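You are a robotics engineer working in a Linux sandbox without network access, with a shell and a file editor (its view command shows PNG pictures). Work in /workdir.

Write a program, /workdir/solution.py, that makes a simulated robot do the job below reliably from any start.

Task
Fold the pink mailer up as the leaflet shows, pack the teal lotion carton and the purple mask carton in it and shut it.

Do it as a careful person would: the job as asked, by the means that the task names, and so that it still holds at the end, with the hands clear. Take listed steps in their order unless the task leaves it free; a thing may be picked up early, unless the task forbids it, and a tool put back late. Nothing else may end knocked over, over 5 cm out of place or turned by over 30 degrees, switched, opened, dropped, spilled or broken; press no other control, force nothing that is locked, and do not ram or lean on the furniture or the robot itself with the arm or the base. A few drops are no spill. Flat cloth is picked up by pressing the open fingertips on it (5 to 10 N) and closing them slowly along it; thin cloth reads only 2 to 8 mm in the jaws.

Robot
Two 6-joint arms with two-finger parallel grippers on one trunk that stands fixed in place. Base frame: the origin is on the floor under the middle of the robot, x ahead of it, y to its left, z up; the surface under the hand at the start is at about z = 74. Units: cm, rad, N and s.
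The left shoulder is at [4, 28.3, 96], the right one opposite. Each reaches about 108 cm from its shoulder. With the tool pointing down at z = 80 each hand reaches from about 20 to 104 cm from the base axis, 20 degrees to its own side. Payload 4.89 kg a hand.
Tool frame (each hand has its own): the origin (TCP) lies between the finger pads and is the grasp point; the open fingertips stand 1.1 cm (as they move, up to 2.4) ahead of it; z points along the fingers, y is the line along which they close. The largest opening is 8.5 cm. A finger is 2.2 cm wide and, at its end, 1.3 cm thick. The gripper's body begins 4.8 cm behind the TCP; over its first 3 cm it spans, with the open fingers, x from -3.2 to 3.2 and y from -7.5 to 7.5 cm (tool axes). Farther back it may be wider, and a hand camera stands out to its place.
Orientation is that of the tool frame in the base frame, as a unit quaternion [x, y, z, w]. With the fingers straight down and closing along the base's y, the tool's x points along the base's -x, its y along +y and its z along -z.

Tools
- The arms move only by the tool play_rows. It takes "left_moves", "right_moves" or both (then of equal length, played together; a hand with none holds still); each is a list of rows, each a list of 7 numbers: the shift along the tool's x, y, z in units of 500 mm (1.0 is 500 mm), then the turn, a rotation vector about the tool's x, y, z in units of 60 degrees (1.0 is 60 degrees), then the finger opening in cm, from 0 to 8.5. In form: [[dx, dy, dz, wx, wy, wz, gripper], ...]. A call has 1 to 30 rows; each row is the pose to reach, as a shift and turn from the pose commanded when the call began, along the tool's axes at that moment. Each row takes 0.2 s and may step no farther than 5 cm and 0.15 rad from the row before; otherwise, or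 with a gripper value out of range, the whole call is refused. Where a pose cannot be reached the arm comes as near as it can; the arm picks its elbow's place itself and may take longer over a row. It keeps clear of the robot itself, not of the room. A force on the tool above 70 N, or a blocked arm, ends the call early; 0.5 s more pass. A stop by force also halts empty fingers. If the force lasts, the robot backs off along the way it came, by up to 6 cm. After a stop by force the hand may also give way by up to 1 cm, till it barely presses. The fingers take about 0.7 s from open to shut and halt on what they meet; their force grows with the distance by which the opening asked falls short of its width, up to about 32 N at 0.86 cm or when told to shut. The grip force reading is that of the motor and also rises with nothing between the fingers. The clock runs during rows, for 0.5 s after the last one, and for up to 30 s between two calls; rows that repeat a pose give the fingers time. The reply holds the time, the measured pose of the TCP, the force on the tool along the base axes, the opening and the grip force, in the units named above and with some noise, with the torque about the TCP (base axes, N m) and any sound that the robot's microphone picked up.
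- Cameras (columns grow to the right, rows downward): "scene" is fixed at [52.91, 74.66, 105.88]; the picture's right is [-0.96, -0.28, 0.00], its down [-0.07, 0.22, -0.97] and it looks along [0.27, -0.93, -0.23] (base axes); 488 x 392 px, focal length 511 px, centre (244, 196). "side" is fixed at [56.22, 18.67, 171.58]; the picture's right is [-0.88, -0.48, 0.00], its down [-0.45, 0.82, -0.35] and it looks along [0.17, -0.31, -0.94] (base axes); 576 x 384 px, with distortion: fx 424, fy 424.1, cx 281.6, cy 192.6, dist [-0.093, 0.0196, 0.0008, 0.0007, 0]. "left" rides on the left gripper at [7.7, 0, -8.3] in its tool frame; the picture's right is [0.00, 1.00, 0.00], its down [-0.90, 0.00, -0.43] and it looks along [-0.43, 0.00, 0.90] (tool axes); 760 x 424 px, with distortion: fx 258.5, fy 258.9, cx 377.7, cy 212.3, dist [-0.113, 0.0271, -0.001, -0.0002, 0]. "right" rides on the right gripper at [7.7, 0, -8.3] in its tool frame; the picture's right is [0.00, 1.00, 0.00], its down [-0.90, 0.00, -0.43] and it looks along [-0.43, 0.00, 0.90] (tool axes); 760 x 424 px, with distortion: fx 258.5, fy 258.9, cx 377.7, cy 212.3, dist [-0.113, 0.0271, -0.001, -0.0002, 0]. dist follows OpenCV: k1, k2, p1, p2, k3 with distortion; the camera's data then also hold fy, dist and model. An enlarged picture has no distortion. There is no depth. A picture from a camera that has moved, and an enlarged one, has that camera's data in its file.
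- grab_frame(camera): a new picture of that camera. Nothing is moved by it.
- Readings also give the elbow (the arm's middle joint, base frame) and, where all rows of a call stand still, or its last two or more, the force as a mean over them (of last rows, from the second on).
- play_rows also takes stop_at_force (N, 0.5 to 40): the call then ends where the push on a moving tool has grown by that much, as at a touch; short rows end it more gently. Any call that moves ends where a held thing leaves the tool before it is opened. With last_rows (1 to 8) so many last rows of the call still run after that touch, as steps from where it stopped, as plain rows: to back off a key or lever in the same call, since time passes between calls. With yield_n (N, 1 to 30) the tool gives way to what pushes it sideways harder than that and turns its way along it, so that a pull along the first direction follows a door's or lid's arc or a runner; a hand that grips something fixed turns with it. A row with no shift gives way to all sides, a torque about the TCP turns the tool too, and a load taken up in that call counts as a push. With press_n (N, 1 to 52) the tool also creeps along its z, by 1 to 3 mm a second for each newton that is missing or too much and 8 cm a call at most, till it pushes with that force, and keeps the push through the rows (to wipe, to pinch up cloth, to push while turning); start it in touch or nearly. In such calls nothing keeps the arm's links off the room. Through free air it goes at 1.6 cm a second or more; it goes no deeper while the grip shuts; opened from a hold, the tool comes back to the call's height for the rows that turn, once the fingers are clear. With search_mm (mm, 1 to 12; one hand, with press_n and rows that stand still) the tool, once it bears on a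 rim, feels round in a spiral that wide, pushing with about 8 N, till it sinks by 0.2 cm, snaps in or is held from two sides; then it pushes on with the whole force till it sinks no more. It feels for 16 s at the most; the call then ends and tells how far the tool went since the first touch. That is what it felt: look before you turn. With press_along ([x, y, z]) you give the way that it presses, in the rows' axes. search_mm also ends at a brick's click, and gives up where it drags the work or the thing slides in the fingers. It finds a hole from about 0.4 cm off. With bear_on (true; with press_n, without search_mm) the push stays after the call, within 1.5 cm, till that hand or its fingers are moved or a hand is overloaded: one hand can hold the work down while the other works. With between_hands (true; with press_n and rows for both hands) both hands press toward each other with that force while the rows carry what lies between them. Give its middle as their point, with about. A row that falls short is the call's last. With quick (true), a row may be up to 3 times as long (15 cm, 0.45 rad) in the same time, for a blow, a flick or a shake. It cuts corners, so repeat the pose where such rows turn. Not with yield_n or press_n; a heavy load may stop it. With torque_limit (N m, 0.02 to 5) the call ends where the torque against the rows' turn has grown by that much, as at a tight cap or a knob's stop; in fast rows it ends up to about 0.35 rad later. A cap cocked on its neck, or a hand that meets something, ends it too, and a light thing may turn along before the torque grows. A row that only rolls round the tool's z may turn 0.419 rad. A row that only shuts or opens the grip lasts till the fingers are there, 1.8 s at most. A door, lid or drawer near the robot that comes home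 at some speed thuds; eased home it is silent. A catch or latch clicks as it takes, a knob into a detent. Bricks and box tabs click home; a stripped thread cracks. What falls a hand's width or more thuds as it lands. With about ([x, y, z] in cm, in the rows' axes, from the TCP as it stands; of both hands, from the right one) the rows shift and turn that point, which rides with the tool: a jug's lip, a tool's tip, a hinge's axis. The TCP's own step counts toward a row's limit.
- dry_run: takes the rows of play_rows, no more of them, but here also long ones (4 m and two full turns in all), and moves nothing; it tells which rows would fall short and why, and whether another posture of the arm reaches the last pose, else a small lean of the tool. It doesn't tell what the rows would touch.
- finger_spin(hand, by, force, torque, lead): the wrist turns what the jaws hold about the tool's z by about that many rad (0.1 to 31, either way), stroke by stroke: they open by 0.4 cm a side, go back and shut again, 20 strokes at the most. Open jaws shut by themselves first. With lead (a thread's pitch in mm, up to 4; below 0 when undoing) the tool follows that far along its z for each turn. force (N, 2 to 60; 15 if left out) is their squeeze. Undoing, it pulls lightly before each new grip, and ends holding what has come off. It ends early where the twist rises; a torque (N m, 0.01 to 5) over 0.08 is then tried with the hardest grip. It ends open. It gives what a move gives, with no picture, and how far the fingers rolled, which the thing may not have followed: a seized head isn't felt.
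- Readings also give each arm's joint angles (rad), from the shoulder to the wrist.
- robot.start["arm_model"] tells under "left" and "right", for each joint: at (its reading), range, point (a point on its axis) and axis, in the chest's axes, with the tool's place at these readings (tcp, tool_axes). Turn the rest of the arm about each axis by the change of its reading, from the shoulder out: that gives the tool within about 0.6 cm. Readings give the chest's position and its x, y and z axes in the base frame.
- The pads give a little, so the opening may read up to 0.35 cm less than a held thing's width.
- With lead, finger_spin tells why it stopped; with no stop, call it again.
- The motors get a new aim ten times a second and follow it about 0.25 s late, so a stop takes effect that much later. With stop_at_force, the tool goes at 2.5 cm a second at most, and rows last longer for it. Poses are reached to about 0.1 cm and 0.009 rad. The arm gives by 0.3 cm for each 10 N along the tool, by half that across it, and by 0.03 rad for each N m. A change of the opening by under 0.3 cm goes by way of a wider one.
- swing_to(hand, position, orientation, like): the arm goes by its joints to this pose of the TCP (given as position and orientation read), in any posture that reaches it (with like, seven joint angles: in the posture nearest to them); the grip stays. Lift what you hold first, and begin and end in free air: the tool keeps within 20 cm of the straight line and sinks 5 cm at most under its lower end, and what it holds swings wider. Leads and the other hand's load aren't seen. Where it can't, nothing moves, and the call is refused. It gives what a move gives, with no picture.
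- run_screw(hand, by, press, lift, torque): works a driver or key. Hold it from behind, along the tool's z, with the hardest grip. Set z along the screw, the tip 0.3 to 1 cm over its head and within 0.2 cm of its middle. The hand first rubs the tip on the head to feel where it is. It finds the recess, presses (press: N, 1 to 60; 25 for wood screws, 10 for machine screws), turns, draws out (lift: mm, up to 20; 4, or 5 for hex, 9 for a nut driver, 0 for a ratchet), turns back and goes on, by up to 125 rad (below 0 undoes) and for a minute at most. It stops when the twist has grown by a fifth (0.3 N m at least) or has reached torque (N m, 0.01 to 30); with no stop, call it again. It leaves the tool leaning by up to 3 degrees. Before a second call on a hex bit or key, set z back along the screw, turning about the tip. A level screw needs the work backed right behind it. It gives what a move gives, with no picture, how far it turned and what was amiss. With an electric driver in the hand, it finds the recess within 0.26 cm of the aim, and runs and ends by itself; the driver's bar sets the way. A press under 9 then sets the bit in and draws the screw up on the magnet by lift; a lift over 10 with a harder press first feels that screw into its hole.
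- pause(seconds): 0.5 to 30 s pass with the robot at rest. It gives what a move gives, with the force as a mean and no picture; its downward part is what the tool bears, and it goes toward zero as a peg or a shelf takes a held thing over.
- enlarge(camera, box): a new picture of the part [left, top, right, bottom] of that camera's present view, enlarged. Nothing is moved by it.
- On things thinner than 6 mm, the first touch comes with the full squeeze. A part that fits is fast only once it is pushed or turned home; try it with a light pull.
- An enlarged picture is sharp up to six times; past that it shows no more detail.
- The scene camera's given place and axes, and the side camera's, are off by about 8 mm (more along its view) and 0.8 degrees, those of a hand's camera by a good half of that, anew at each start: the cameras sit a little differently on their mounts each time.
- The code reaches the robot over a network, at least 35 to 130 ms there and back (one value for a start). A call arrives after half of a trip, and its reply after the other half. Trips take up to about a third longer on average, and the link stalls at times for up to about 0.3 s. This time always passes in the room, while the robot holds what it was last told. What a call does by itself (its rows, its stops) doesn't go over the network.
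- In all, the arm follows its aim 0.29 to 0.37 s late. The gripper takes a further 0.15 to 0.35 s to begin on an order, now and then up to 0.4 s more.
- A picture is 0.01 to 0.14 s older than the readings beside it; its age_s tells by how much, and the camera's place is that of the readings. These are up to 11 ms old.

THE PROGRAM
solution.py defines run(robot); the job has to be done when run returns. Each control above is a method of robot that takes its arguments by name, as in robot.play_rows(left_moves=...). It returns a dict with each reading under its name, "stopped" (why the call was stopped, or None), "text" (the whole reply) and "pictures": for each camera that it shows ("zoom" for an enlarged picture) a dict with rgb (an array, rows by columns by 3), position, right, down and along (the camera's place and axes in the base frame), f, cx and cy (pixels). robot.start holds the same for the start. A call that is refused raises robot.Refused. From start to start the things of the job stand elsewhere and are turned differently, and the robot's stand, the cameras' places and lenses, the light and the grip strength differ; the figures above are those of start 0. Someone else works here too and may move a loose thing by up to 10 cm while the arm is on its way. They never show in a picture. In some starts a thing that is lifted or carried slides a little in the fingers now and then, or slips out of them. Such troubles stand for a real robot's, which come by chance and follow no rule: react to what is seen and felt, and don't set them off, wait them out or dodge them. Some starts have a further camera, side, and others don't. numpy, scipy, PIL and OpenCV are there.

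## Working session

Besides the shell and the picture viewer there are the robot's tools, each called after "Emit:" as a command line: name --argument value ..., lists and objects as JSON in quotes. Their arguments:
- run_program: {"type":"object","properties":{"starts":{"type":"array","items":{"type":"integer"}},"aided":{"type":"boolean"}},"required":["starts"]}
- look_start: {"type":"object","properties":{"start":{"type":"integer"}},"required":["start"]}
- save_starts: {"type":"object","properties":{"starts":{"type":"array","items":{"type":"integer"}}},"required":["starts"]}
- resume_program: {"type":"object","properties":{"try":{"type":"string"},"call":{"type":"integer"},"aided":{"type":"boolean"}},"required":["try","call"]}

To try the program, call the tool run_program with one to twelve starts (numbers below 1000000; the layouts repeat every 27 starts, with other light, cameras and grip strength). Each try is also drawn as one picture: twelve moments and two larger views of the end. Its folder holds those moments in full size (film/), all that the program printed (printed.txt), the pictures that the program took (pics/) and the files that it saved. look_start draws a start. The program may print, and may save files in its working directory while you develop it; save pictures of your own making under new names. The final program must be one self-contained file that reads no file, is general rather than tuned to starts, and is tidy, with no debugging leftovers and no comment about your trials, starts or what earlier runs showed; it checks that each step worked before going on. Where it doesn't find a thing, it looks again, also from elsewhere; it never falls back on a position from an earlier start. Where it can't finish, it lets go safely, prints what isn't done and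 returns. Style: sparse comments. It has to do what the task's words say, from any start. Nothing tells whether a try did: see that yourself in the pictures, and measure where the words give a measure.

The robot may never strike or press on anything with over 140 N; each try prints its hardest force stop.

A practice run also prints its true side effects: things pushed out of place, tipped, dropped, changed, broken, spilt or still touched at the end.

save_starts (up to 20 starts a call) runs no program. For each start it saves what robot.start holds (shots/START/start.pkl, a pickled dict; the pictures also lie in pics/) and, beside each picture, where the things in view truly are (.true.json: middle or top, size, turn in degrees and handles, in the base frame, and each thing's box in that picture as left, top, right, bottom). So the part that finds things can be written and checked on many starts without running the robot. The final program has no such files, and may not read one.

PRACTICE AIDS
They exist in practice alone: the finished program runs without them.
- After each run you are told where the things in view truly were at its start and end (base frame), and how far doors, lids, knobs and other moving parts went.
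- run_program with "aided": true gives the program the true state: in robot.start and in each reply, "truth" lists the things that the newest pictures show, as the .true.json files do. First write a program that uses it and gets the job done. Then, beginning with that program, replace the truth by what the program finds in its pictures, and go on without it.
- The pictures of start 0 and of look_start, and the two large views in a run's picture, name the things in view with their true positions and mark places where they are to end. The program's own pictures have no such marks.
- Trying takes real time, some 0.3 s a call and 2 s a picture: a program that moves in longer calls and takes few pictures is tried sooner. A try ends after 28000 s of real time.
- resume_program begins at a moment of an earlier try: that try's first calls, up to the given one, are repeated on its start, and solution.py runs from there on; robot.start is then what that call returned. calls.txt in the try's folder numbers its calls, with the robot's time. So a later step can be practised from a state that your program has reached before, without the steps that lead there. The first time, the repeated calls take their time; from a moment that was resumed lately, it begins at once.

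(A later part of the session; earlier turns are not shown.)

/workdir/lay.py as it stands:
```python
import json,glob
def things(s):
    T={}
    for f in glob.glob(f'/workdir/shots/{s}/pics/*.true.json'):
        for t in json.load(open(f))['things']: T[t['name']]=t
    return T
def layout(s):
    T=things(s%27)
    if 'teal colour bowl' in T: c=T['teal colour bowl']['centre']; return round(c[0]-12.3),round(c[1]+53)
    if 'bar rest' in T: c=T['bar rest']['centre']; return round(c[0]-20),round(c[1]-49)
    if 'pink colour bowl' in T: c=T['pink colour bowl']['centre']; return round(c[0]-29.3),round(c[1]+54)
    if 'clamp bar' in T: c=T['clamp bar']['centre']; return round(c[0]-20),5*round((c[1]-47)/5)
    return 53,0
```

```bash
cd /workdir; sed -n 345,700p dev/job.py
```

```text
    # Freeing the blank from the leaflet's stand

    def catch(self, beyond=-.5):
        """Where along the stand the blank reaches under it, and how deep."""
        if self.leaflet:
            x, y, _ = place_of(self.leaflet).local(MAILER.rim(self.mailer)).T
            under = (np.abs(x) < LEAFLET.width / 2) & (y > beyond)
            if under.any():
                depth = y[under].max()
                ends = x[under & (y > min(.2, depth - .1)) & ((y < 1.2) | (np.abs(x) > LEAFLET.width / 2 - .7))]
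                middle = (ends.min() + ends.max()) / 2 if len(ends) else x[under].mean()
                return np.clip(x[under][y[under].argmax()], middle - 2, middle + 2), depth

    def catch_point(self):
        return place_of(self.leaflet).at(self.catch()[0], 0, 0)

    def crease(self, wall):
        """Frame on the middle of a wall's crease, its y pointing into the blank."""
        blank, (_, point, (x, y), _) = place_of(self.mailer), PANELS[wall]
        return Place(blank.at(*point, CARD / 2), blank.yaw + np.degrees(np.arctan2(x, -y)))

    def far_wall(self):
        def merit(crease):
            return crease.dir(0, 1, 0) @ (unit(self.catch_point() - crease.origin) + vec(.5, 0, 0))

        return max(HANDLES, key=lambda wall: merit(self.crease(wall)))

    def handle(self, wall):
        """Point of the crease from which the pull is nearly square to the wall."""
        crease, half = self.crease(wall), HANDLES[wall]
        x, y, _ = crease.local(self.catch_point())
        slant = np.tan(np.radians(.3 * wrap(self.leaflet['yaw'] - crease.yaw)))
        low, high = (-half, half - 3.5) if slant > 0 else (3.5 - half, half)
        return Place(crease.at(np.clip(x + y * slant, low, high), 0, 0), crease.yaw)

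    def see_both(self):
        bent = [{wall: angle} for wall in HANDLES if self.mailer.get(wall) for angle in (55, 18)]
        self.locate(*bent)
        if not (self.see_leaflet(self.views) or self.see_leaflet(self.tour(SURVEY[:1]))):
            raise Trouble('the leaflet is not seen')

    def shortfall(self, wall):
        handle = self.handle(wall)
        return handle.at(0, -2.4, 0)[0] + abs(handle.dir(1.1, 0, 0)[0]) + .5 - self.edge

    def draw_out(self, wall):
        """Slide the blank, and the stand with it, until the wall overhangs the table."""
        x, y = Plan.local(place_of(self.leaflet))
        both = Plan.cover(MAILER, self.mailer) | (np.abs(x) < LEAFLET.width / 2) & (y > 0) & (y < LEAFLET.depth)
        swept = np.any([np.roll(both, -cells, 1) for cells in range(0, 2 * int(max(self.shortfall(wall), 0)) + 8, 2)], axis=0)
        for carton, state in list(self.cartons.items()):
            if swept[Plan.cover(carton, state)].any():
                self.set_aside(carton, Plan.distance(swept) < 3)
        for extra in range(3, 9):
            _log('  NOTE draw', wall, self.catch() and round(self.shortfall(wall), 1))
            if not self.catch() or self.shortfall(wall) < 0:
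                return
            blank = place_of(self.mailer)
            self.slide(Place(blank.origin - vec(1.1 * self.shortfall(wall) + extra, 0, 0), blank.yaw), caught=True)
            self.leaflet['x'] += (self.mailer['x'] - blank.origin[0]) / 2
            self.see_both()
        raise Trouble('the blank does not slide')

    def take_wall(self, wall, side):
        """Bend the overhanging wall upright and seat the fingertips in its crease, where it cannot pull out."""
        arms, hand = self.arms, HAND[side]
        frame, then, origin = self.handle(wall).on(side), arms.last['time'], self.crease(wall).origin
        arms.go(hand, shifted(on_wall(frame, 3, .2, 50, OPEN), 9 * UP), settle=1)
        self.see_mailer(self.look())
        moved = self.crease(wall).origin - origin
        if np.linalg.norm(moved) > 5:
            raise Trouble('the mailer has moved')
        moved *= 1 + 4.5 / (arms.last['time'] - then + 1)
        frame = Place(frame.origin + moved, self.crease(wall).yaw, side)
        out = max(.4, (frame.origin[0] + abs(frame.dir(1.1, 0, 0)[0]) + .4 - self.edge) / frame.dir(0, 1, 0)[0] - 3)
        self.mailer[wall] = 100
        arms.go(hand, on_wall(frame, 3, .2, 50, OPEN))
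        arms.go(hand, on_wall(frame, out, .2, 50, OPEN), on_wall(frame, .6, 1.5, 50, 7.5), on_wall(frame, 1.4, 2, 50), step=.7, settle=2)
        arms.grip(hand, SHUT)
        seat = Place(np.maximum(frame.origin, [self.edge + 2.5, -99, 0]), frame.yaw, side)
        arms.go(hand, on_wall(frame, 0, 3.4, 90), on_wall(seat, 0, 3.4, 90), step=1, turn=.1)
        self.pinch(hand)
        arms.go(hand, on_wall(seat, 0, 3.4, 90, .9), on_wall(seat, 0, 3.4, 90, .9), on_wall(seat, 0, -.15, 90, .9), step=.5, settle=2)
        self.seat(seat)
        self.move_both(seat.origin - self.handle(wall).origin)

    def retake_wall(self, frame):
        """Take the raised wall anew, from above or from elsewhere along its crease."""
        arms, hand, wide = self.arms, HAND[frame.side], on_wall(frame, .7, .6, 85, 8)
        across, _, height = frame.local(arms.fingertips(hand))
        arms.go(hand, shifted(wide, frame.dir(across, 0, 0) if height < 3 else 8 * UP), settle=3)
        arms.go(hand, wide, on_wall(frame, 0, .2, 90), step=1.5, settle=1)
        self.seat(frame)

    def seat(self, frame):
        self.pinch(HAND[frame.side])
        self.arms.go(HAND[frame.side], on_wall(frame, 0, -.1 if frame.origin[0] > self.edge + 1 else .3, 100), turn=.1)
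        self.grasp = frame

    def move_both(self, by):
        for state in (self.mailer, self.leaflet):
            state.update(x=state['x'] + by[0], y=state['y'] + by[1])

    def draw_by(self, distance):
        """Move the held blank, and the stand with it, toward the robot."""
        frame = Place(self.grasp.origin - vec(distance, 0, 0), self.grasp.yaw, self.grasp.side)
        self.arms.go(HAND[frame.side], on_wall(self.grasp, 0, .4, 100), on_wall(frame, 0, .4, 100), step=1.2)
        self.seat(frame)

    def watch(self, along):
        """Look at blank and stand while one hand holds the wall."""
        arms, side = self.arms, -self.grasp.side
        board = place_of(self.leaflet).on(side)
        beside = 10 + max(board.local(self.grasp.origin)[0], side * along)
        for back in (13, 22):
            arms.rest({HAND[side]: [tip(board.at(beside + back - 13, -back, 5 + back), board.tool(-45, 25), OPEN)]})
            views = self.look(HAND[side])
            if self.see_mailer(views, good=.4) and self.see_leaflet(views):
                return
        raise Trouble('the blank and the stand are not both seen')

    def reach_board(self, poses):
        """Pose of the free hand on the board, astride the catch; first moves the work to where that is in reach."""
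        side, along = -self.grasp.side, np.clip(self.catch()[0], -15.5, 15.5)
        for nearer in np.arange(min(self.grasp.origin[0] - self.edge - 1.5, 0), 15, 2):
            for lean, twist, height in poses:
                pose = shifted(on_board(self.leaflet, along, height, lean, twist * side, OPEN), vec(-nearer, 0, 0))
                if self.arms.reaches(HAND[side], pose, shifted(pose, vec(4.8, 0, 0))):
                    if nearer:
                        self.draw_by(nearer)
                        self.move_both(vec(-nearer, 0, 0))
                    return pose
        raise Trouble('the leaflet is out of reach')

    def strain(self, rise):
        """Push the board away from the held wall, which is raised by this angle and swung to and fro about the catch."""
        arms, holder, hand = self.arms, HAND[self.grasp.side], HAND[-self.grasp.side]
        pose = self.reach_board(BOARD_POSES[:1] if rise > 15 or self.mailer.get('front') else BOARD_POSES)
        catch, ahead, level, grasp = self.catch_point(), place_of(self.leaflet).dir(0, 1, 0), arms.aim[holder], self.grasp
        way = unit((catch - grasp.origin) * [1, 1, 0])
        axis, slant = np.cross(UP, way), np.degrees(np.arcsin(np.cross(way, ahead)[2]))
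        middle = np.clip(slant - np.clip(slant, -12, 12), -6, 6)
        line, strength = rz(middle) @ way, min(self.strength * arms.last[holder + '_grasp_force'], 52)

        def holding(lift, swing, drawn=0.):
            pose = shifted(swung(level, grasp.origin, axis, -lift / 2), -drawn * way)
            return swung(swung(pose, catch, axis, lift), catch, UP, swing)

        arms.go(hand, shifted(pose, 4 * UP - 3 * ahead), shifted(pose, -1.5 * ahead))
        arms.go(holder, *[holding(rise * t, 0) for t in (.3, .6, 1)], step=2, turn=.08)
        arms.touch(hand, shifted(pose, 1.5 * ahead), newtons=5, step=.5)
        start, swing, gone, step, slack = arms.aim[hand], 0, 0, .03 * strength, 0
        first, limit = start[0] @ line, self.catch()[1] + 8
        for goal in [0] + [middle + 8, middle - 8] * 10:
            gone += step
            drawn, sweep, swing = max(gone - 4, 0), np.linspace(swing, goal, 5)[1:], goal
            stopped = arms.move({holder: [holding(rise, a, drawn) for a in sweep], hand: [shifted(start, (gone - drawn) * line)]}, step=2.5, settle=2)
            push = -arms.force(hand) @ line
            _log(f"  PULL {goal:.0f} {gone - push / 16:.1f} P{push:.0f},{arms.force(hand) @ axis:.0f},{arms.force(hand)[2]:.0f} g{arms.opening(holder):.2f} M{arms.last[hand + '_moment'][2]:.1f} A{arms.force(holder)[2]:.0f}", stopped or '')
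            if arms.opening(holder) > .8:
                self.strength, strength = max(self.strength - .1, 1.3), strength * .93
            slack = slack + 1 if push < 5 else 0
            if stopped or not .1 < arms.opening(holder) < 1.3 or slack > 2 or gone > limit:
                break
            step = np.clip(.04 * (strength * cos(rise) - push), -.5, 1)
        _log(_snap(self, holder))
        pushed = arms.pose(hand)[0] @ line - first
        arms.go(hand, shifted(arms.aim[hand], -3 * line), step=.8)
        arms.go(hand, shifted(arms.aim[hand], 4 * UP - 3 * ahead))
        arms.go(holder, *[holding(rise * t, middle, drawn) for t in (1, .6, .3, 0)], step=2, turn=.08)
        self.grasp = Place(catch + rz(middle) @ (grasp.origin - drawn * way - catch), grasp.yaw + middle, grasp.side)
        blank = place_of(self.mailer)
        self.mailer.update(state_of(Place(self.grasp.at(*grasp.local(blank.origin)), blank.yaw + middle)))
        self.leaflet.update(state_of(Place(place_of(self.leaflet).origin + pushed * line, self.leaflet['yaw'])))

    def pull_free(self):
        """One hand holds the blank by the wall opposite the catch while the other pushes the stand off it."""
        arms, wall = self.arms, next((wall for wall in HANDLES if self.mailer.get(wall)), self.far_wall())
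        raised = self.mailer.get(wall, 0) > 35
        if not raised:
            self.draw_out(wall)
        if not self.catch():
            return
        along, depth = self.catch()
        rise, depths = 12 if depth < 6 else 2, []
        side = 1 if .8 * place_of(self.leaflet).at(along, -14, 0)[1] > self.handle(wall).origin[1] else -1
        if raised:
            self.retake_wall(self.handle(wall).on(side))
            self.mailer[wall] = 100
        else:
            self.take_wall(wall, side)
        while True:
            self.watch(along)
            _log('  NOTE held', HAND[side], 't', round(arms.last['time']), self.grasp.origin[:2].round(), self.crease(wall).local(self.grasp.origin)[:2].round(1), 'skew', round(wrap(self.leaflet['yaw'] - self.crease(wall).yaw)), self.catch() and self.crease(wall).local(self.catch_point())[:2].round(1), 'rise', rise, 'grip', arms.last[HAND[side] + '_grasp_force'])
            if not self.catch() or len(depths) > 6 and self.catch()[1] > depths[-6] - .4:
                break
            along, depth = self.catch()
            if depths and depth > depths[-1] - .4:
                rise = rise + 10 if rise < 30 else 12
            elif depth < 6:
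                rise = max(rise, 12)
            depths.append(depth)
            if not near(self.handle(wall), self.grasp, 2, 7) or not .15 < arms.opening(HAND[side]) < .6:
                self.retake_wall(self.handle(wall).on(side))
                _log('  NOTE regrip')
            self.strain(rise)
        if self.grasp.origin[0] < self.edge + 1:
            self.draw_by(-min(self.edge + 2.5 - self.grasp.origin[0], 30 if self.catch() else self.room()))
        arms.grip(HAND[side], 8)
        arms.shift(HAND[side], 12 * UP)

    def room(self):
        """How far the blank can go toward the stand."""
        x, y, _ = place_of(self.leaflet).local(MAILER.rim(self.mailer)).T
        return max(-y[np.abs(x) < LEAFLET.width / 2 + 3].max(initial=-30) - 1.5, 0)

    def push_leaflet(self):
        ahead = place_of(self.leaflet).dir(0, 1, 0)
        now, goal = ([on_board(state, 13 * side, 4.5, 45) for side in HAND] for state in (self.leaflet, self.home))
        self.arms.both(*([shifted(pose, 8 * UP - 5 * ahead), shifted(pose, -2 * ahead)] for pose in now))
        self.arms.move({h: [a, shifted(b, -.5 * ahead)] for h, a, b in zip(HANDS, now, goal)}, step=1, stop_at_force=20)
        self.leaflet = {**self.home, 'x': (self.home['x'] + self.leaflet['x']) / 2}
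        self.arms.both(*([shifted(self.arms.aim[h], by) for by in (-3 * ahead, 8 * UP - 8 * ahead)] for h in HANDS))

    def flatten(self, wall):
        """One fingertip pins the blank while the other rocks down on the wall that served as a handle."""
        blank, overhang = place_of(self.mailer), self.edge - self.crease(wall).origin[0]
        if overhang > 1:
            return self.slide(Place(blank.origin + vec(overhang + 3, 0, 0), blank.yaw))
        frame = self.crease(wall).on(-1 if self.crease(wall).origin[1] > 0 else 1)
        arms, hand, flat = self.arms, HAND[frame.side], tip(frame.at(0, .8, -.35), frame.tool(0, 0, 90), 7.5)
        way = [swung(flat, frame.at(0, 5.2, 0), np.cross(frame.dir(0, -1, 0), UP), a) for a in (36, 24, 12, 0)]
        arms.go(hand, shifted(way[0], 10 * UP), shifted(way[0], 2 * UP))
        arms.go(hand, *way, step=.6, turn=.08)
        arms.wait(8)
        self.lift_off(hand)

    def free_blank(self):
        def free():
            self.see_both()
            return not self.catch()

        def back():
            self.see_both()
            return near(place_of(self.leaflet), place_of(self.home), 3.2, 12) or self.leaflet['x'] > self.home['x'] - 1

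        if not self.catch():
            return
        try:
            self.persist('free the blank from the leaflet', self.pull_free, free)
        finally:
            if not back():
                self.persist('put the leaflet back', self.push_leaflet, back)
        for wall in HANDLES:
            if self.mailer.get(wall, 0) > 30:
                self.persist('flatten the blank', lambda: self.flatten(wall), lambda: free() and self.mailer[wall] < 30, 4)

    # Moving the mailer

    def plan_stroke(self, blank, goal, haste=1):
        """Largest part of the way to the goal that two fingertips pressed on the blank can slide it."""
        start, end, turn = blank.at(*MIDDLE), goal.at(*MIDDLE), wrap(goal.yaw - blank.yaw)
        if np.linalg.norm(end - start) > 5 and abs(turn) > 15:
            turn = 0.
        best = None
        for part in np.linspace(1, .1, 10):
            if abs(turn * part) > 62:
                continue
            way = []
            for t in np.linspace(0, part, 9):
                yaw = blank.yaw + turn * t
                way.append(Place(start + (end - start) * t - rz(yaw) @ MIDDLE, yaw))
            tracks = [np.array([w.at(x, y, CARD) for w in way]) for x, y in PRESS_POINTS]
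            tracks = [t for t in tracks if t[:, 0].min() > self.edge + 2.5 and t[:, 0].max() < max(self.edge + 30, 86)]
            for a in [t for t in tracks if all(within_reach(-1, p) for p in t)]:
                for b in [t for t in tracks if all(within_reach(1, p) for p in t)]:
                    span = np.linalg.norm(a[0] - b[0])
                    score = part ** haste * min(span, 34) ** 1.5 + .01 * span
                    if (a - b)[:, 1].min() > 15 and (best is None or score > best[0]):
                        best = score, way, (a, b), turn * part
        if best is None:
            raise Trouble('the blank is out of reach')
        return best[1:]

    def slide(self, goal, caught=False):
        arms, blank = self.arms, place_of(self.mailer)
        way, tracks, turn = self.plan_stroke(blank, goal, 3 if caught else 1)
        ways = []
        for side, track in zip(HAND, tracks):
            rolls = np.linspace(-turn / 2, turn / 2, len(track)) * side
            ways.append([against(p, UP, self.spot.on(side).tool(-45, 24, r)) for p, r in zip(track, rolls)])
        arms.both(*([shifted(w[0], 11 * UP)] for w in ways), settle=2)
        if not caught:
            self.confirm()
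        arms.both(*([shifted(w[0], 2.5 * UP)] for w in ways), step=2.5)
        if arms.move({h: [shifted(w[0], .6 * UP)] for h, w in zip(HANDS, ways)}, step=1, stop_at_force=5):
            raise Trouble('something lies on the blank')
        if not (arms.move({h: [shifted(w[0], -.75 * UP)] for h, w in zip(HANDS, ways)}, step=.4, settle=1)
                or arms.move({h: [shifted(p, -.75 * UP) for p in w[1:]] for h, w in zip(HANDS, ways)}, step=.8, settle=1)):
            self.mailer.update(state_of(way[-1]))
        arms.run({h: [shifted(arms.aim[h], rise * UP) for rise in (.75, 1.5, 2.8, 11)] for h in HANDS})

    def bring_to_edge(self):
        def in_place():
            blank = self.locate()
            off = blank.origin - self.reversed.origin
            self.see_leaflet(self.views)
            for carton in self.cartons:
                self.see_carton(carton, self.views, 12)
            return abs(wrap(blank.yaw - self.reversed.yaw)) < 6 and abs(off[0]) < 1.5 and abs(off[1]) < 2.5

        def stroke():
            if self.catch(.6):
                self.free_blank()
            self.clear_way()
            self.slide(self.reversed)

        self.free_blank()
        if not in_place():
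            self.persist('slide the blank to the edge', stroke, in_place, 8)

    def carry(self):
        """Carry the mailer by its upright tuck flap to where its front wall overhangs the table."""
        arms, box, goal = self.arms, place_of(self.mailer), self.spot
        side = -1 if box.origin[1] > 0 else 1
        hand, turn = HAND[side], wrap(goal.yaw - box.yaw)
        if abs(turn) > 150 and turn * side > 0:
            turn -= 360 * side
        rolls = [wrap(box.yaw + k) for k in (0, 180)]
        R = rz(min(rolls, key=lambda r: max(abs(r), abs(r + turn)) - .3 * side * r)) @ DOWN
        flap = MAILER.point(self.mailer, 'flap', 0, 26.5)
        arms.go(hand, shifted(arms.aim[hand], 6 * UP), tip(flap + 6 * UP, R, OPEN), tip(flap + 1 * UP, R, OPEN))
        arms.ease(hand, tip(flap - 3.2 * UP, R, OPEN))
        self.pinch(hand)
        held = box.local(arms.aim[hand][0]) * [1, 0, 1] + [0, 5.45, 0]
        way = [(Place(goal.origin, box.yaw + turn * t).at(*held) + 1.2 * UP, rz(turn * t) @ R, SHUT) for t in np.linspace(0, 1, 2 + int(abs(turn) / 16))]
        arms.go(hand, shifted(arms.aim[hand], 1.2 * UP), *way, shifted(way[-1], -1.2 * UP), step=1.6, turn=.1, settle=1, carrying=True)
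        self.mailer.update(state_of(goal))
        arms.grip(hand, OPEN)
        arms.shift(hand, 7 * UP)

    def put_in_place(self, depth=3.5, angle=9):
        def in_place():
            off = place_of(self.mailer).origin - self.spot.origin
            return abs(off[0]) < depth and abs(off[1]) < 3.5 and abs(wrap(self.mailer['yaw'] - self.spot.yaw)) < angle

        if not in_place() and max(abs(self.mailer.get(part, 0)) for part in ('lid', 'flap')) < 15:
            self.persist('carry the mailer into place', self.carry, lambda: self.locate() and in_place(), 4)
        return place_of(self.mailer)

    # Holding

    def pinch(self, hand):
        if not .1 < self.arms.grip(hand, SHUT) < .7:
            raise Trouble('the card is not between the fingers')
```

```bash
cd /workdir; cat dev/core.py; cat dev/dbg.py
```

```text
import re

import cv2
import numpy as np
from scipy.spatial.transform import Rotation as Rot

HANDS = ('left', 'right')
HAND = {-1: 'left', 1: 'right'}
UP = np.array([0., 0., 1.])
DOWN = np.diag([-1., 1., -1.])
SHUT, OPEN = 0., 8.5
CARD = .24


class Trouble(Exception):
    """A step went wrong and may be tried again."""


class Defeat(Exception):
    """A step has run out of tries."""


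def vec(*v):
    return np.array(v, float)


def unit(v):
    return np.asarray(v, float) / np.linalg.norm(v)


def sin(deg):
    return np.sin(np.radians(deg))


def cos(deg):
    return np.cos(np.radians(deg))


def wrap(deg):
    return (deg + 180) % 360 - 180


def rotv(v):
    return cv2.Rodrigues(np.asarray(v, float))[0]


def rz(deg):
    return rotv([0, 0, np.radians(deg)])


def turn_between(a, b):
    return Rot.from_matrix(a.T @ b).as_rotvec()


def split(R):
    """Tool orientation as a lean vector and a roll from straight down."""
    axis = np.cross(UP, -R[:, 2])
    size = np.linalg.norm(axis)
    lean = axis / size * np.arctan2(size, -R[2, 2]) if size > 1e-9 else np.zeros(3)
    Z = rotv(-lean) @ R @ DOWN
    return np.r_[lean[:2], np.arctan2(Z[1, 0], Z[0, 0])]


def join(a):
    return rotv([a[0], a[1], 0]) @ rotv([0, 0, a[2]]) @ DOWN


def tip_length(grip):
    return np.sqrt(5.7 ** 2 - max(grip / 2 - .68, 0) ** 2) - 3.31


def tip(point, R, grip=SHUT):
    """Pose that puts the middle of the fingertips at the point."""
    return point - R[:, 2] * tip_length(grip), R, grip


def against(point, normal, R, grip=SHUT):
    """Pose in which the fingertips just touch the face with this outward normal."""
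    x, y, z = np.abs(normal @ R)
    return tip(point + normal * (1.1 * x + grip / 2 * y + max(.75 * y, 1.3 * y - .6 * z)), R, grip)


def shifted(pose, by):
    return pose[0] + by, pose[1], pose[2]


def backed(pose, by):
    return shifted(pose, -by * pose[1][:, 2])


def swung(pose, pivot, axis, deg):
    R = rotv(axis * np.radians(deg))
    return pivot + R @ (pose[0] - pivot), R @ pose[1], pose[2]


def as_row(start, pose):
    shift, turn = (pose[0] - start[0]) @ start[1] / 50, turn_between(start[1], pose[1]) / np.radians(60)
    return [float(v) for v in (*shift, *turn, np.clip(pose[2], SHUT, OPEN))]


class Place:
    """Frame on the table: x to the right (mirrored for side -1), y ahead, z up."""

    def __init__(self, origin, yaw=-90., side=1):
        self.origin, self.yaw, self.side = np.asarray(origin, float), yaw, side
        self.axes = rz(yaw) @ np.diag([side, 1., 1.])

    def on(self, side):
        return Place(self.origin, self.yaw, side)

    def at(self, *p):
        return self.origin + self.axes @ vec(*p)

    def dir(self, *v):
        return self.axes @ vec(*v)

    def local(self, p):
        return (np.asarray(p) - self.origin) @ self.axes

    def tool(self, toward=0., lean=0., roll=0.):
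        """Tool leaning toward an azimuth; at roll 0 its camera is on the near side, at 90 toward +x."""
        axis = np.cross(UP, self.dir(cos(toward), sin(toward), 0))
        return rotv(axis * np.radians(lean)) @ rz(self.yaw + 90 + self.side * roll) @ DOWN


class Arms:
    def __init__(self, robot):
        self.robot, self.last = robot, robot.start
        self.aim = {}
        for h in HANDS:
            grip = self.opening(h)
            self.aim[h] = (*self.pose(h), min(grip, OPEN) if grip > .45 else SHUT)

    def pose(self, h):
        return vec(*self.last[h + '_position']), Rot.from_quat(self.last[h + '_orientation']).as_matrix()

    def opening(self, h):
        return self.last[h + '_opening']

    def fingertips(self, h):
        p, R, grip = self.aim[h]
        return p + R[:, 2] * tip_length(grip)

    def force(self, h):
        return vec(*self.last.get(h + '_mean force', self.last[h + '_ft_force']))

    def rows(self, ways, step, turn):
        now = {h: self.aim[h] for h in ways}
        rows = {h: [] for h in ways}
        for k in range(max(map(len, ways.values()))):
            goal = {h: w[min(k, len(w) - 1)] for h, w in ways.items()}
            ends = {h: (split(now[h][1]), split(goal[h][1])) for h in ways}
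            n = max(max(np.linalg.norm(goal[h][0] - now[h][0]) / step, np.linalg.norm(b - a) * 1.15 / turn)
                    for h, (a, b) in ends.items())
            n = max(1, int(np.ceil(n - 1e-6)))
            for h, (a, b) in ends.items():
                (p, _, g), (q, _, e) = now[h], goal[h]
                rows[h] += [(p + (q - p) * t, join(a + (b - a) * t), g + (e - g) * t) for t in np.arange(1, n + 1) / n]
            now = goal
        return rows

    def move(self, ways, step=3.5, turn=.14, settle=0, carrying=False, **options):
        """Play waypoints (position, orientation, opening) per hand; returns why it stopped, if it did."""
        rows = {h: r + r[-1:] * settle for h, r in self.rows(ways, step, turn).items()}
        while any(rows.values()):
            moves = {h + '_moves': [as_row(self.aim[h], pose) for pose in r[:30]] for h, r in rows.items()}
            self.last = reply = self.robot.play_rows(**moves, **options)
            stopped, played = reply['stopped'], max(map(len, moves.values()))
            if stopped:
                row = re.search(r'row (\d+)', stopped)
                played = min(played, int(row.group(1))) if row else played
            elif any('out of reach' in key for key in reply):
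                stopped = 'out of reach'
            for h, r in rows.items():
                goal = r[played - 1]
                self.aim[h] = (*self.pose(h), goal[2]) if stopped or 'press_n' in options else goal
            if stopped and (carrying or 'left the tool' not in stopped):
                return stopped
            if stopped:
                rows = self.rows({h: r[played - 1:] for h, r in rows.items()}, step * 1.01, turn * 1.01)
            else:
                rows = {h: r[played:] for h, r in rows.items()}

    def rest(self, ways, **options):
        """End in free air, where the measured pose is the commanded one; a press leaves the two apart."""
        self.run(ways, settle=2, **options)
        for h in ways:
            self.aim[h] = (*self.pose(h), self.aim[h][2])

    def run(self, ways, **options):
        stopped = self.move(ways, **options)
        if stopped:
            raise Trouble(f'a move was stopped: {stopped}')

    def go(self, h, *way, **options):
        self.run({h: way}, **options)

    def both(self, left, right, **options):
        self.run({'left': left, 'right': right}, **options)

    def touch(self, h, *way, newtons=3, step=.35):
        return bool(self.move({h: way}, step=step, stop_at_force=newtons))

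    def ease(self, h, *way, short=0.):
        """Move slowly through what should be free air, up to this distance from the end."""
        if self.touch(h, *way, newtons=5, step=1) and np.linalg.norm(self.aim[h][0] - way[-1][0]) > short:
            raise Trouble(f'the {h} hand met something unexpected')

    def reaches(self, h, *way):
        rows = self.rows({h: way}, 60, .8)[h]
        try:
            return 'every row is in reach' in self.robot.dry_run(**{h + '_moves': [as_row(self.aim[h], r) for r in rows]})['text']
        except self.robot.Refused:
            return False

    def grip(self, h, opening):
        self.go(h, (*self.aim[h][:2], opening), settle=1)
        return self.opening(h)

    def shift(self, h, by, **options):
        return self.go(h, shifted(self.aim[h], by), **options)

    def wait(self, seconds):
        self.last = self.robot.pause(seconds=seconds)

    def bear(self, h, newtons):
        """Press straight down and keep pressing."""
        along = [float(v) for v in -UP @ self.aim[h][1]]
        self.go(h, self.aim[h], settle=6, press_n=newtons, press_along=along, bear_on=True)


# ---- debug layer
import sys as _sys, pickle as _pickle, time as _time
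np.set_printoptions(precision=2, suppress=True, linewidth=170)
_LOG=open('log.txt','w',buffering=1); _T={}; _CALLS=[0]; _NOW=[0]
_SH={'front wall':'F','back wall':'B','lid':'L','tuck flap':'T','right front ear':'rfe','left front ear':'lfe','right back ear':'rbe','left back ear':'lbe','right outer wall':'ro','left outer wall':'lo','right wall top':'rt','left wall top':'lt','right inner wall':'ri','left inner wall':'li','left lid wing':'lw','right lid wing':'rw'}
_ME={'front':'F','back':'B','lid':'L','flap':'T','right front ear':'rfe','left front ear':'lfe','right back ear':'rbe','left back ear':'lbe','right outer':'ro','left outer':'lo','right top':'rt','left top':'lt','right inner':'ri','left inner':'li','left wing':'lw','right wing':'rw'}
def _log(*a): print(*a,file=_LOG)
def _truth(r):
    t=r.get('truth') or []
    if isinstance(t,dict): t=t.get('things',t)
    return {x['name'].replace('pink mailer ',''):x for x in t}
def _tstr(T):
    m=T.get('pink mailer')
    return (f"{m['centre']} {m['yaw']:.0f} t{m['tilt']:.0f} " if m else '')+' '.join(f"{s}={T[k]['now']:.0f}" for k,s in _SH.items() if k in T and abs(T[k]['now'])>.9)
def _cstr(T): return ' '.join(f"{k[:4]}{v['centre']}{v['yaw']:.0f}t{v['tilt']:.0f}" for k,v in T.items() if 'carton' in k)
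def _where():
    f=_sys._getframe(2)
    while f and not isinstance(f.f_locals.get('self'),Job): f=f.f_back
    return f'{f.f_code.co_name}:{f.f_lineno}' if f else '?'
class _Spy:
    def __init__(s,r): s._r=r; s.start=r.start; s.Refused=r.Refused
    def __getattr__(s,n):
        def call(**k):
            if _CALLS[0]>MAXCALLS or _NOW[0]>MAXTIME: raise SystemExit('call limit')
            _CALLS[0]+=1; r=getattr(s._r,n)(**k); T=_truth(r); _NOW[0]=r.get('time',_NOW[0])
            if n=='grab_frame': _T.update(T)
            elif n=='dry_run': _log(f'#{_CALLS[0]} dry',_where(),*k,r['text'][:110].replace('\n',' '))
            elif n!='enlarge':
                w=_where(); f=' '.join(f"{h[0]}F{np.round(r.get(h+'_mean force',r[h+'_ft_force']),0)}g{r[h+'_opening']:.2f}" for h in HANDS)
                z=' '.join(f"{h[0]}{np.round(r[h+'_position'],1)}" for h in HANDS if h+'_moves' in k)
                _log(f"#{_CALLS[0]} t{r['time']:.0f} {w} {z} {f} | {_tstr(T)}",_cstr(T) if w[:3] in('pic','par','put') else '',r.get('heard') or '',('STOP '+r['stopped'][:90]) if r['stopped'] else '',*[x[:60] for x in r if 'reach' in x])
            return r
        return call
_fit=fit; _Q=[]
def fit(shape,views,guess,spread,*a,**k):
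    st,q=_fit(shape,views,guess,spread,*a,**k); _Q.append(round(float(q),2)); return st,q
def _mstr(m): return f"[{m['x']:.2f} {m['y']:.2f}] {wrap(m['yaw']):.1f} "+' '.join(f"{s}={m[k]:.0f}" for k,s in _ME.items() if abs(m.get(k,0))>.9)
def _wrap(name,after):
    old=getattr(Job,name)
    def new(self,*a,**k):
        _Q.clear(); t=_time.time(); r=old(self,*a,**k); after(self,r,a,_time.time()-t); return r
    setattr(Job,name,new)
def _m(self,r,a,dt):
    _log(f'  SEE {r} n{len(a[0])} q{_Q} {dt:.1f}s',_mstr(self.mailer),'\n   TRUE',_tstr(_T))
def _c(self,r,a,dt):
    c=self.cartons[a[0]]; t=_T.get(a[0].name,{})
    _log(f"  SEE {a[0].colour} {r} q{_Q} [{c['x']:.2f} {c['y']:.2f}] {c['yaw']:.1f} TRUE",t.get('centre'),t.get('yaw'))
_wrap('see_leaflet',lambda s,r,a,dt:_log('  LEAF',r,_Q,s.leaflet and _mstr(s.leaflet),s.catch() and np.round(s.catch(),1))); _wrap('see_mailer',_m); _wrap('see_carton',_c)
_wrap('survey',lambda s,r,a,dt:_log('  SURVEY',_Q,_mstr(s.mailer),'edge',round(s.edge,2),'centre',s.spot.origin[1],*[c.mount for c in s.cameras.values()]))
def _snap(job,h):
    job.robot.grab_frame(camera='scene'); v=job.look(h); st,q=_fit(MAILER,v,job.mailer,looseness(job.mailer))
    return f'  SNAP #{_CALLS[0]} q{q:.2f} {_mstr(st)} TRUE {_tstr(_T)}'
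_print=print; _NP=[0]
def print(*a,**k):
    _print(*a,**k)
    if 'file' not in k: _print('PRINT',*a,file=_LOG)
def _save(job,k):
    d={n:v for n,v in job.__dict__.items() if n in('top','mailer','edge','clutter','leaflet','home')}
    d['cams']={h:(c.mount,c.white) for h,c in job.cameras.items()}; d['cartons']={c.colour:v for c,v in job.cartons.items()}
    d['spot']=job.spot and (job.spot.origin,job.reversed.origin); _pickle.dump(d,open(f'job{k}.pkl','wb'))
_run=run
def run(robot):
    steps=Job.steps
    def some(job):
        if RESUME:
            d=_pickle.loads(RESUME); cams=d.pop('cams'); job.__dict__.update(d)
            for h,(m,w) in cams.items(): job.cameras[h].mount,job.cameras[h].white=m,w
            job.cartons={c:d['cartons'][c.colour] for c in (TEAL,PURPLE) if c.colour in d['cartons']}
            job.spot,job.reversed=Place(d['spot'][0],-90),Place(d['spot'][1],90); job.locate()
        for k,(what,step) in enumerate(steps(job)):
            if FIRST<=k<=LAST:
                _save(job,k); _log(f'=== step {k} {what} after call {_CALLS[0]}'); yield what,step
        _save(job,LAST+1)
    Job.steps=some
    _run(_Spy(robot))
```

```bash
cd /workdir; cat t20.py; cat clr.py | head -80; grep -n "class Leaflet" -A22 dev/see.py; cat rl.sh
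```

```text
__name__='x'; exec(open('clr.py').read())
from lay import things,layout
import pickle; L=pickle.load(open('leaflets.pkl','rb'))
A=ARM; _s=open('t16.py').read(); exec(_s[_s.index('def solve'):_s.index('def anchor')])
for s in (0,4,6,13,14,17,18,22,23):
    T=things(s); m=T['pink mailer']; j=job(); j.top=74; j.edge=layout(s)[0]
    j.mailer=dict(x=m['centre'][0],y=m['centre'][1],z=74,yaw=m['yaw']); j.leaflet=dict(L[s]); j.home=dict(L[s]); j.leaflet['z']=j.home['z']=74
    if s==6: j.mailer.update(x=60.8,y=-3.3,yaw=-108); j.leaflet.update(x=83.6,y=0.1,yaw=-78.1)
    if s==13: j.mailer.update(x=60,y=2,yaw=-141); j.leaflet.update(x=79.4,y=3.9,yaw=-107.9)
    wall=j.far_wall(); along=j.catch()[0]
    j.move_both(vec(j.edge+3.5-j.handle(wall).origin[0],0,0)); h=j.handle(wall)
    catch=j.catch_point(); way=unit((catch-h.origin)*[1,1,0]); ahead=place_of(j.leaflet).dir(0,1,0)
    skew=(j.leaflet['yaw']-h.yaw+45)%90-45
    print(s,wall,h.origin[:2].round(),'catch',catch[:2].round(),'skew %.0f'%skew,end=' ')
    for side in HAND:
        level=shifted(on_wall(h.on(side),0,0,100),-4*way)
        print('|',HAND[side],end=' ')
        for lean,tw,ht in BOARD_POSES[:1 if wall=='front' else 2]:
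            p=on_board(j.leaflet,np.clip(along,-15.5,15.5),ht,lean,-tw*side,OPEN); b=solve(HAND[-side],p)
            g=[]
            for sw in (0,skew/2,skew):
                a=solve(HAND[side],swung(level,catch,UP,sw)); g.append('%.0f'%gap(a[2],b[2])+'?'*int(a[0]>.1))
            print('/'.join(g)+('!%.0f'%b[0] if b[0]>.1 else ''),end=' ')
    print()
"""Clearances of the gripper model against the mailer along the Job's own paths."""
import pickle
for f in ('core','see','job','kin'): exec(open(f'/workdir/dev/{f}.py').read())
np.set_printoptions(precision=1,suppress=True,linewidth=200)
_st=pickle.load(open('/workdir/shots/0/start.pkl','rb')); ARM={h:Arm(_st['arm_model'][h]) for h in HANDS}
def frame3(z,y):
    z=unit(z); x=unit(np.cross(y,z)); return np.array([x,np.cross(z,x),z]).T
_src=open('/workdir/chk.py').read(); tiplen=tip_length; frame=frame3
exec(_src[_src.index('def _samp'):_src.index('SAMP=')]); exec(_src[_src.index('def boxes'):_src.index('def clear(')]); exec(_src[_src.index('def solve'):_src.index('def draw')])
SAMP={k:_samp(v[3]) for k,v in PANELS.items()}
def card(A): return {k:SAMP[k]@R.T+t for k,(R,t) in MAILER.frames(A).items()}
def clear(C,pose,skip=()):
    o=[]
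    for k,P in C.items():
        if any(s in k for s in skip): continue
        d,n,i=sdf(P,*pose); o.append((round(float(d)-.12,1),n+'-'+k))
    return sorted(o)
class Rec(Arms):
    def __init__(s,aim=None): s.aim=aim or {h:(vec(0,0,40),DOWN,0) for h in HANDS}; s.log=[]; s.last={}
    def pose(s,h): return s.aim[h][:2]
    def opening(s,h): return max(s.aim[h][2],.3)
    def reaches(s,*a): return True
    def wait(s,t): pass
    def move(s,ways,step=3.5,turn=.14,**k):
        import sys; f=sys._getframe(1)
        while not isinstance(f.f_locals.get('self'),Job): f=f.f_back
        for h,r in s.rows(ways,min(step,1),turn).items(): s.log+=[(f.f_lineno,h,p) for p in r]; s.aim[h]=r[-1]
def job():
    j=Job.__new__(Job); j.arms=Rec(); j.top=0; j.spot=Place([0,0,0],0); j.mailer=dict(x=0,y=0,z=0,yaw=0,front=88,back=85); j.stand_by(); j.arms.log=[]; return j
F=Place([0,0,0],0)
def worst(log,A,skip=(),n=2):
    C=card(A); by={}
    for line,h,p in log: by.setdefault(line,[]).append((clear(C,p,skip)[0],p[0].round(1).tolist()))
    return {k:min(v) for k,v in by.items()}
97:class Leaflet(Shape):
98-    """The three largest drawings on the sloping board; its origin is the middle of the lower edge."""
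99-    width, depth, slope = 42, 18, 61
100-    drawings = ([(4.3, 1), (15.7, 1), (15.7, 7.8), (4.3, 7.8)],
101-                [(-15.3, 6.4), (-12.3, 8.5), (-5.2, 5.8), (-5.2, 3.2), (-8.1, 1.1), (-15.3, 3.8)],
102-                [(.2, 14.6), (2.8, 16.7), (9.2, 14.5), (9.2, 12.2), (6.6, 10.2), (.2, 12.6)])
103-
104-    def faces(self, state):
105-        return [np.array(outline) @ [[1, 0, 0], [0, cos(self.slope), sin(self.slope)]] + .4 * UP for outline in self.drawings]
106-
107-
108-MAILER, LEAFLET = Mailer('pink', CARD), Leaflet('pink')
109-TEAL = Carton('teal lotion carton', 'teal', 10, 9, 5, 1.8)
110-PURPLE = Carton('purple mask carton', 'purple', 0, 11, 3.4, 1.9)
111-
112-
113-def place_of(state):
114-    return Place([state['x'], state['y'], state['z']], state['yaw'])
115-
116-
117-def state_of(place):
118-    return dict(zip('xyz', map(float, place.origin)), yaw=place.yaw)
119-
#!/bin/bash
# rl.sh RUN starts... -> one line per strain round: slip/force per stroke
r=$1; shift; for s in "$@"; do echo == $s; python3 - runs/${r}_start$s/log.txt <<'E'
import sys,re,os
p=[]; leaf=''
for l in open(sys.argv[1]):
    l=' '.join(l.split())
    if l.startswith('PULL'): p.append(l.split()); continue
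    if p and not l.startswith('#'):
        k=p if len(p)<=12 else p[:8]+p[8:-2:3]+p[-2:]
        print('    ',len(p),' '.join(f"{q[2]}/{q[3][1:].split(',')[0]}" for q in k),'|',*p[-1][3:7]); p=[]
    if l.startswith('LEAF'): leaf=re.sub(r'^LEAF (True)? ?\[.*?\] ','',l)
    elif l.startswith('NOTE held'): print(l[10:],'L',leaf)
    elif l.startswith('NOTE'): print(l[5:],leaf if 'draw' in l else '')
    elif l.startswith('PRINT'): print(l[:110])
    elif 'STOP' in l and 'as much as was asked' not in l and 'left the tool' not in l: print('  ',' '.join(l.split()[:3]),l[l.index('STOP'):][:80])
E
done
```

```bash
cd /workdir; ./rl.sh 061 0 4 14 18 | cut -c1-200 | awk '/^==/{n=0} n++<14'
```

```text
== 0
draw front 13.5 [100.23 -0.57] -88.5 [-4.2 3.5]
draw front -1.6 [84.70 0.86] -84.9 [-4.6 3.8]
right t 64 [61. -6.] [-0.7 -0.2] skew -24 [ 1.8 29. ] rise 0 str 46 L [87.52 1.94] -83.3 [-4.6 4. ]
     9 0.12/6 0.37/12 0.63/17 1.60/11 1.85/18 2.92/10 3.09/16 3.32/22 3.62/26 | P26,5,9 g0.28 M-1.1 A1
right t 97 [61. -6.] [-2.4 -0.2] skew -33 [ 4.9 29.9] rise 0 str 46 L [89.90 4.18] -90.6 [0.4 2.1]
regrip 
     10 0.25/5 0.43/11 0.68/17 0.98/22 2.53/9 2.61/16 2.81/23 3.03/30 3.35/34 3.62/36 | P36,5,14 g0.28 M-1.0 A0
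right t 138 [62. -8.] [-2. -0.3] skew -38 [ 5.3 29.9] rise 0 str 46 L [91.49 5.15] -94.9 [2.8 1.8]
     11 0.31/4 0.53/10 0.73/16 1.03/22 1.36/26 1.70/29 2.01/33 2.40/37 2.81/38 3.16/40 3.44/42 | P42,3,15 g0.36 M-0.7 A0
right t 179 [60. -8.] [-6.1 -0.4] skew -40 [ 5.5 30.1] rise 0 str 46 L [92.25 2.98] -96.9 [4. 1.6]
regrip 
     11 0.38/3 0.88/6 1.14/10 1.40/16 1.70/21 1.94/26 2.21/31 2.55/35 2.85/38 3.16/40 3.45/41 | P41,3,16 g0.32 M-0.2 A-1
right t 227 [ 59. -12.] [-3.8 -0.5] skew -38 [ 5.3 29.9] rise 0 str 46 L [89.86 2.00] -95.0 [5. 1.9]
== 4
draw left inner 4.1 [92.64 -15.95] -88.7 [-5.5 3.2]
   #14 t30 slide:1188 STOP stopped in row 16 (right hand): the force on the tool passed its limit at 7
draw left inner 1.5 [89.54 -15.70] -85.5 [-5.3 4.7]
draw left inner -2.2 [86.04 -15.31] -83.8 [-5.4 5.1]
left t 80 [56. -5.] [ 1.6 -0.1] skew 21 [ 0.1 33.1] rise 0 str 46 L [88.97 -16.49] -82.9 [-5.4 5.3]
     14 0.11/5 0.25/13 0.44/22 0.55/27 0.71/35 1.31/33 1.87/34 2.14/37 2.35/42 2.93/43 3.12/43 4.37/27 | P27,-5,12 g0.35 M0.9 A-0
left t 121 [56. -5.] [ 3. -0.6] skew 27 [-1.5 35.1] rise 0 str 46 L [93.12 -16.64] -77.1 [-7.6 3.1]
     13 0.07/9 0.11/17 0.26/24 0.53/31 0.90/35 1.18/40 1.37/40 1.28/27 1.39/34 1.87/41 1.91/41 | P41,0,16 g0.35 M0.7 A-3
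left t 161 [56. -5.] [ 6.4 -2.6] skew 33 [-1.3 34.5] rise 0 str 42 L [95.82 -15.44] -73.1 [-8.3 4. ]
regrip 
     10 0.21/7 0.54/12 0.99/15 1.31/18 1.67/24 1.93/27 2.33/32 2.71/34 3.09/35 3.68/34 | P34,-2,15 g1.35 M0.5 A2
left t 202 [59. -2.] [ 3.5 -2.8] skew 32 [-1.3 34.7] rise 0 str 34 L [98.82 -15.90] -74.6 [-8.6 3.8]
regrip 
== 14
draw right inner 1.7 [99.34 12.44] -98.5 [2.3 3.7]
draw right inner 1.0 [96.92 12.17] -99.0 [2.1 4.5]
draw right inner -1.6 [93.71 11.68] -99.2 [2. 4.9]
left t 76 [66. 20.] [ 2.2 -0.2] skew 14 [ 0.1 32.6] rise 0 str 46 L [96.36 9.64] -101.8 [1.9 5.5]
     16 0.06/5 0.28/11 0.48/19 0.61/25 0.76/32 0.85/37 0.95/41 1.26/41 1.77/37 2.85/42 3.32/43 3.43/44 | P44,-1,15 g0.29 M0.3 A-1
left t 127 [58. 20.] [ 3.1 -0. ] skew 21 [ 0.1 35. ] rise 0 str 46 L [90.39 9.12] -96.4 [2.2 3.6]
     15 -0.03/8 0.10/15 0.18/21 0.41/27 0.68/32 1.01/36 1.23/38 1.47/39 1.80/40 2.59/42 2.90/45 3.59/36 | P36,-4,15 g0.28 M1.1 A-0
left t 171 [58. 20.] [ 5.7 -0.1] skew 32 [-1.9 35.2] rise 0 str 46 L [91.88 8.31] -88.0 [-0.6 3. ]
regrip 
     13 0.14/4 0.35/10 0.64/14 1.03/19 1.31/23 1.58/27 1.92/32 2.21/35 2.44/38 3.22/43 6.37/-0 | P-0,0,1 g0.00 M0.0 A0
left t 218 [59. 23.] [ 7. -6.] skew 28 [ 0.1 34.1] rise 0 str 46 L [97.49 8.86] -91.7 [-0.3 4.9]
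regrip 
     10 0.09/5 0.33/10 0.53/15 0.71/21 1.18/24 1.58/27 2.73/21 2.96/26 3.29/29 4.45/24 | P24,-6,13 g0.36 M0.6 A-0
== 18
draw left inner 9.5 [98.67 -3.23] -87.8 [16.3 2.4]
draw left inner -1.3 [87.42 -2.10] -84.8 [16.4 2.5]
left t 62 [ 56. -14.] [ 2.1 -0.3] skew 18 [-0.7 34.9] rise 0 str 46 L [89.20 -2.13] -85.2 [16.8 3.2]
     13 0.06/8 0.06/18 0.11/26 0.17/37 0.18/41 0.26/43 0.31/45 0.35/44 0.39/44 0.56/45 0.60/47 | P47,-1,11 g0.55 M-0.2 A-1
left t 116 [ 56. -14.] [ 2.1 -0.3] skew 17 [-0.8 35. ] rise 0 str 46 L [89.48 -2.08] -85.8 [16.8 3.1]
     20 0.02/10 0.08/19 0.11/28 0.17/37 0.23/41 0.28/43 0.30/44 0.37/44 0.43/46 0.55/44 0.65/47 0.74/44 0.77/47 0.80/43 | P43,1,9 g0.57 M-0.1 A-1
left t 198 [ 56. -14.] [ 2.1 -0.3] skew 17 [-0.8 35.2] rise 0 str 46 L [89.75 -2.04] -86.1 [16.8 2.9]
     25 0.03/10 0.07/18 0.13/29 0.16/36 0.24/40 0.27/42 0.31/43 0.37/45 0.42/45 0.49/45 0.57/45 0.65/47 0.70/45 0.75/45 0.79/45 | P45,-1,9 g0.60 M-0.2 A-1
left t 308 [ 56. -14.] [ 2.1 -0.4] skew 16 [-0.8 35.2] rise 0 str 46 L [89.93 -1.87] -86.2 [16.8 2.9]
     30 0.11/8 0.11/16 0.16/25 0.20/34 0.31/40 0.33/43 0.40/44 0.45/45 0.53/46 0.63/47 0.68/46 0.73/45 0.81/45 0.88/48 0.90/45 0.91/44 0.93/47 | P47,1,10 g0.60 M-0.3 A-1
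left t 439 [ 56. -14.] [ 2.1 -0.4] skew 16 [-0.8 35.3] rise 0 str 46 L [90.22 -1.82] -86.7 [16.8 2.7]
     29 0.01/7 0.04/17 0.06/26 0.13/35 0.19/41 0.27/44 0.29/44 0.36/45 0.39/44 0.50/45 0.62/47 0.67/46 0.74/45 0.78/47 0.81/46 0.82/45 0.82/41 | P41,1,9 g0.60 M-0.2 A-1
left t 572 [ 56. -14.] [ 2.1 -0.5] skew 15 [-0.8 35.4] rise 0 str 46 L [90.57 -1.77] -87.2 [16.7 2.6]
```

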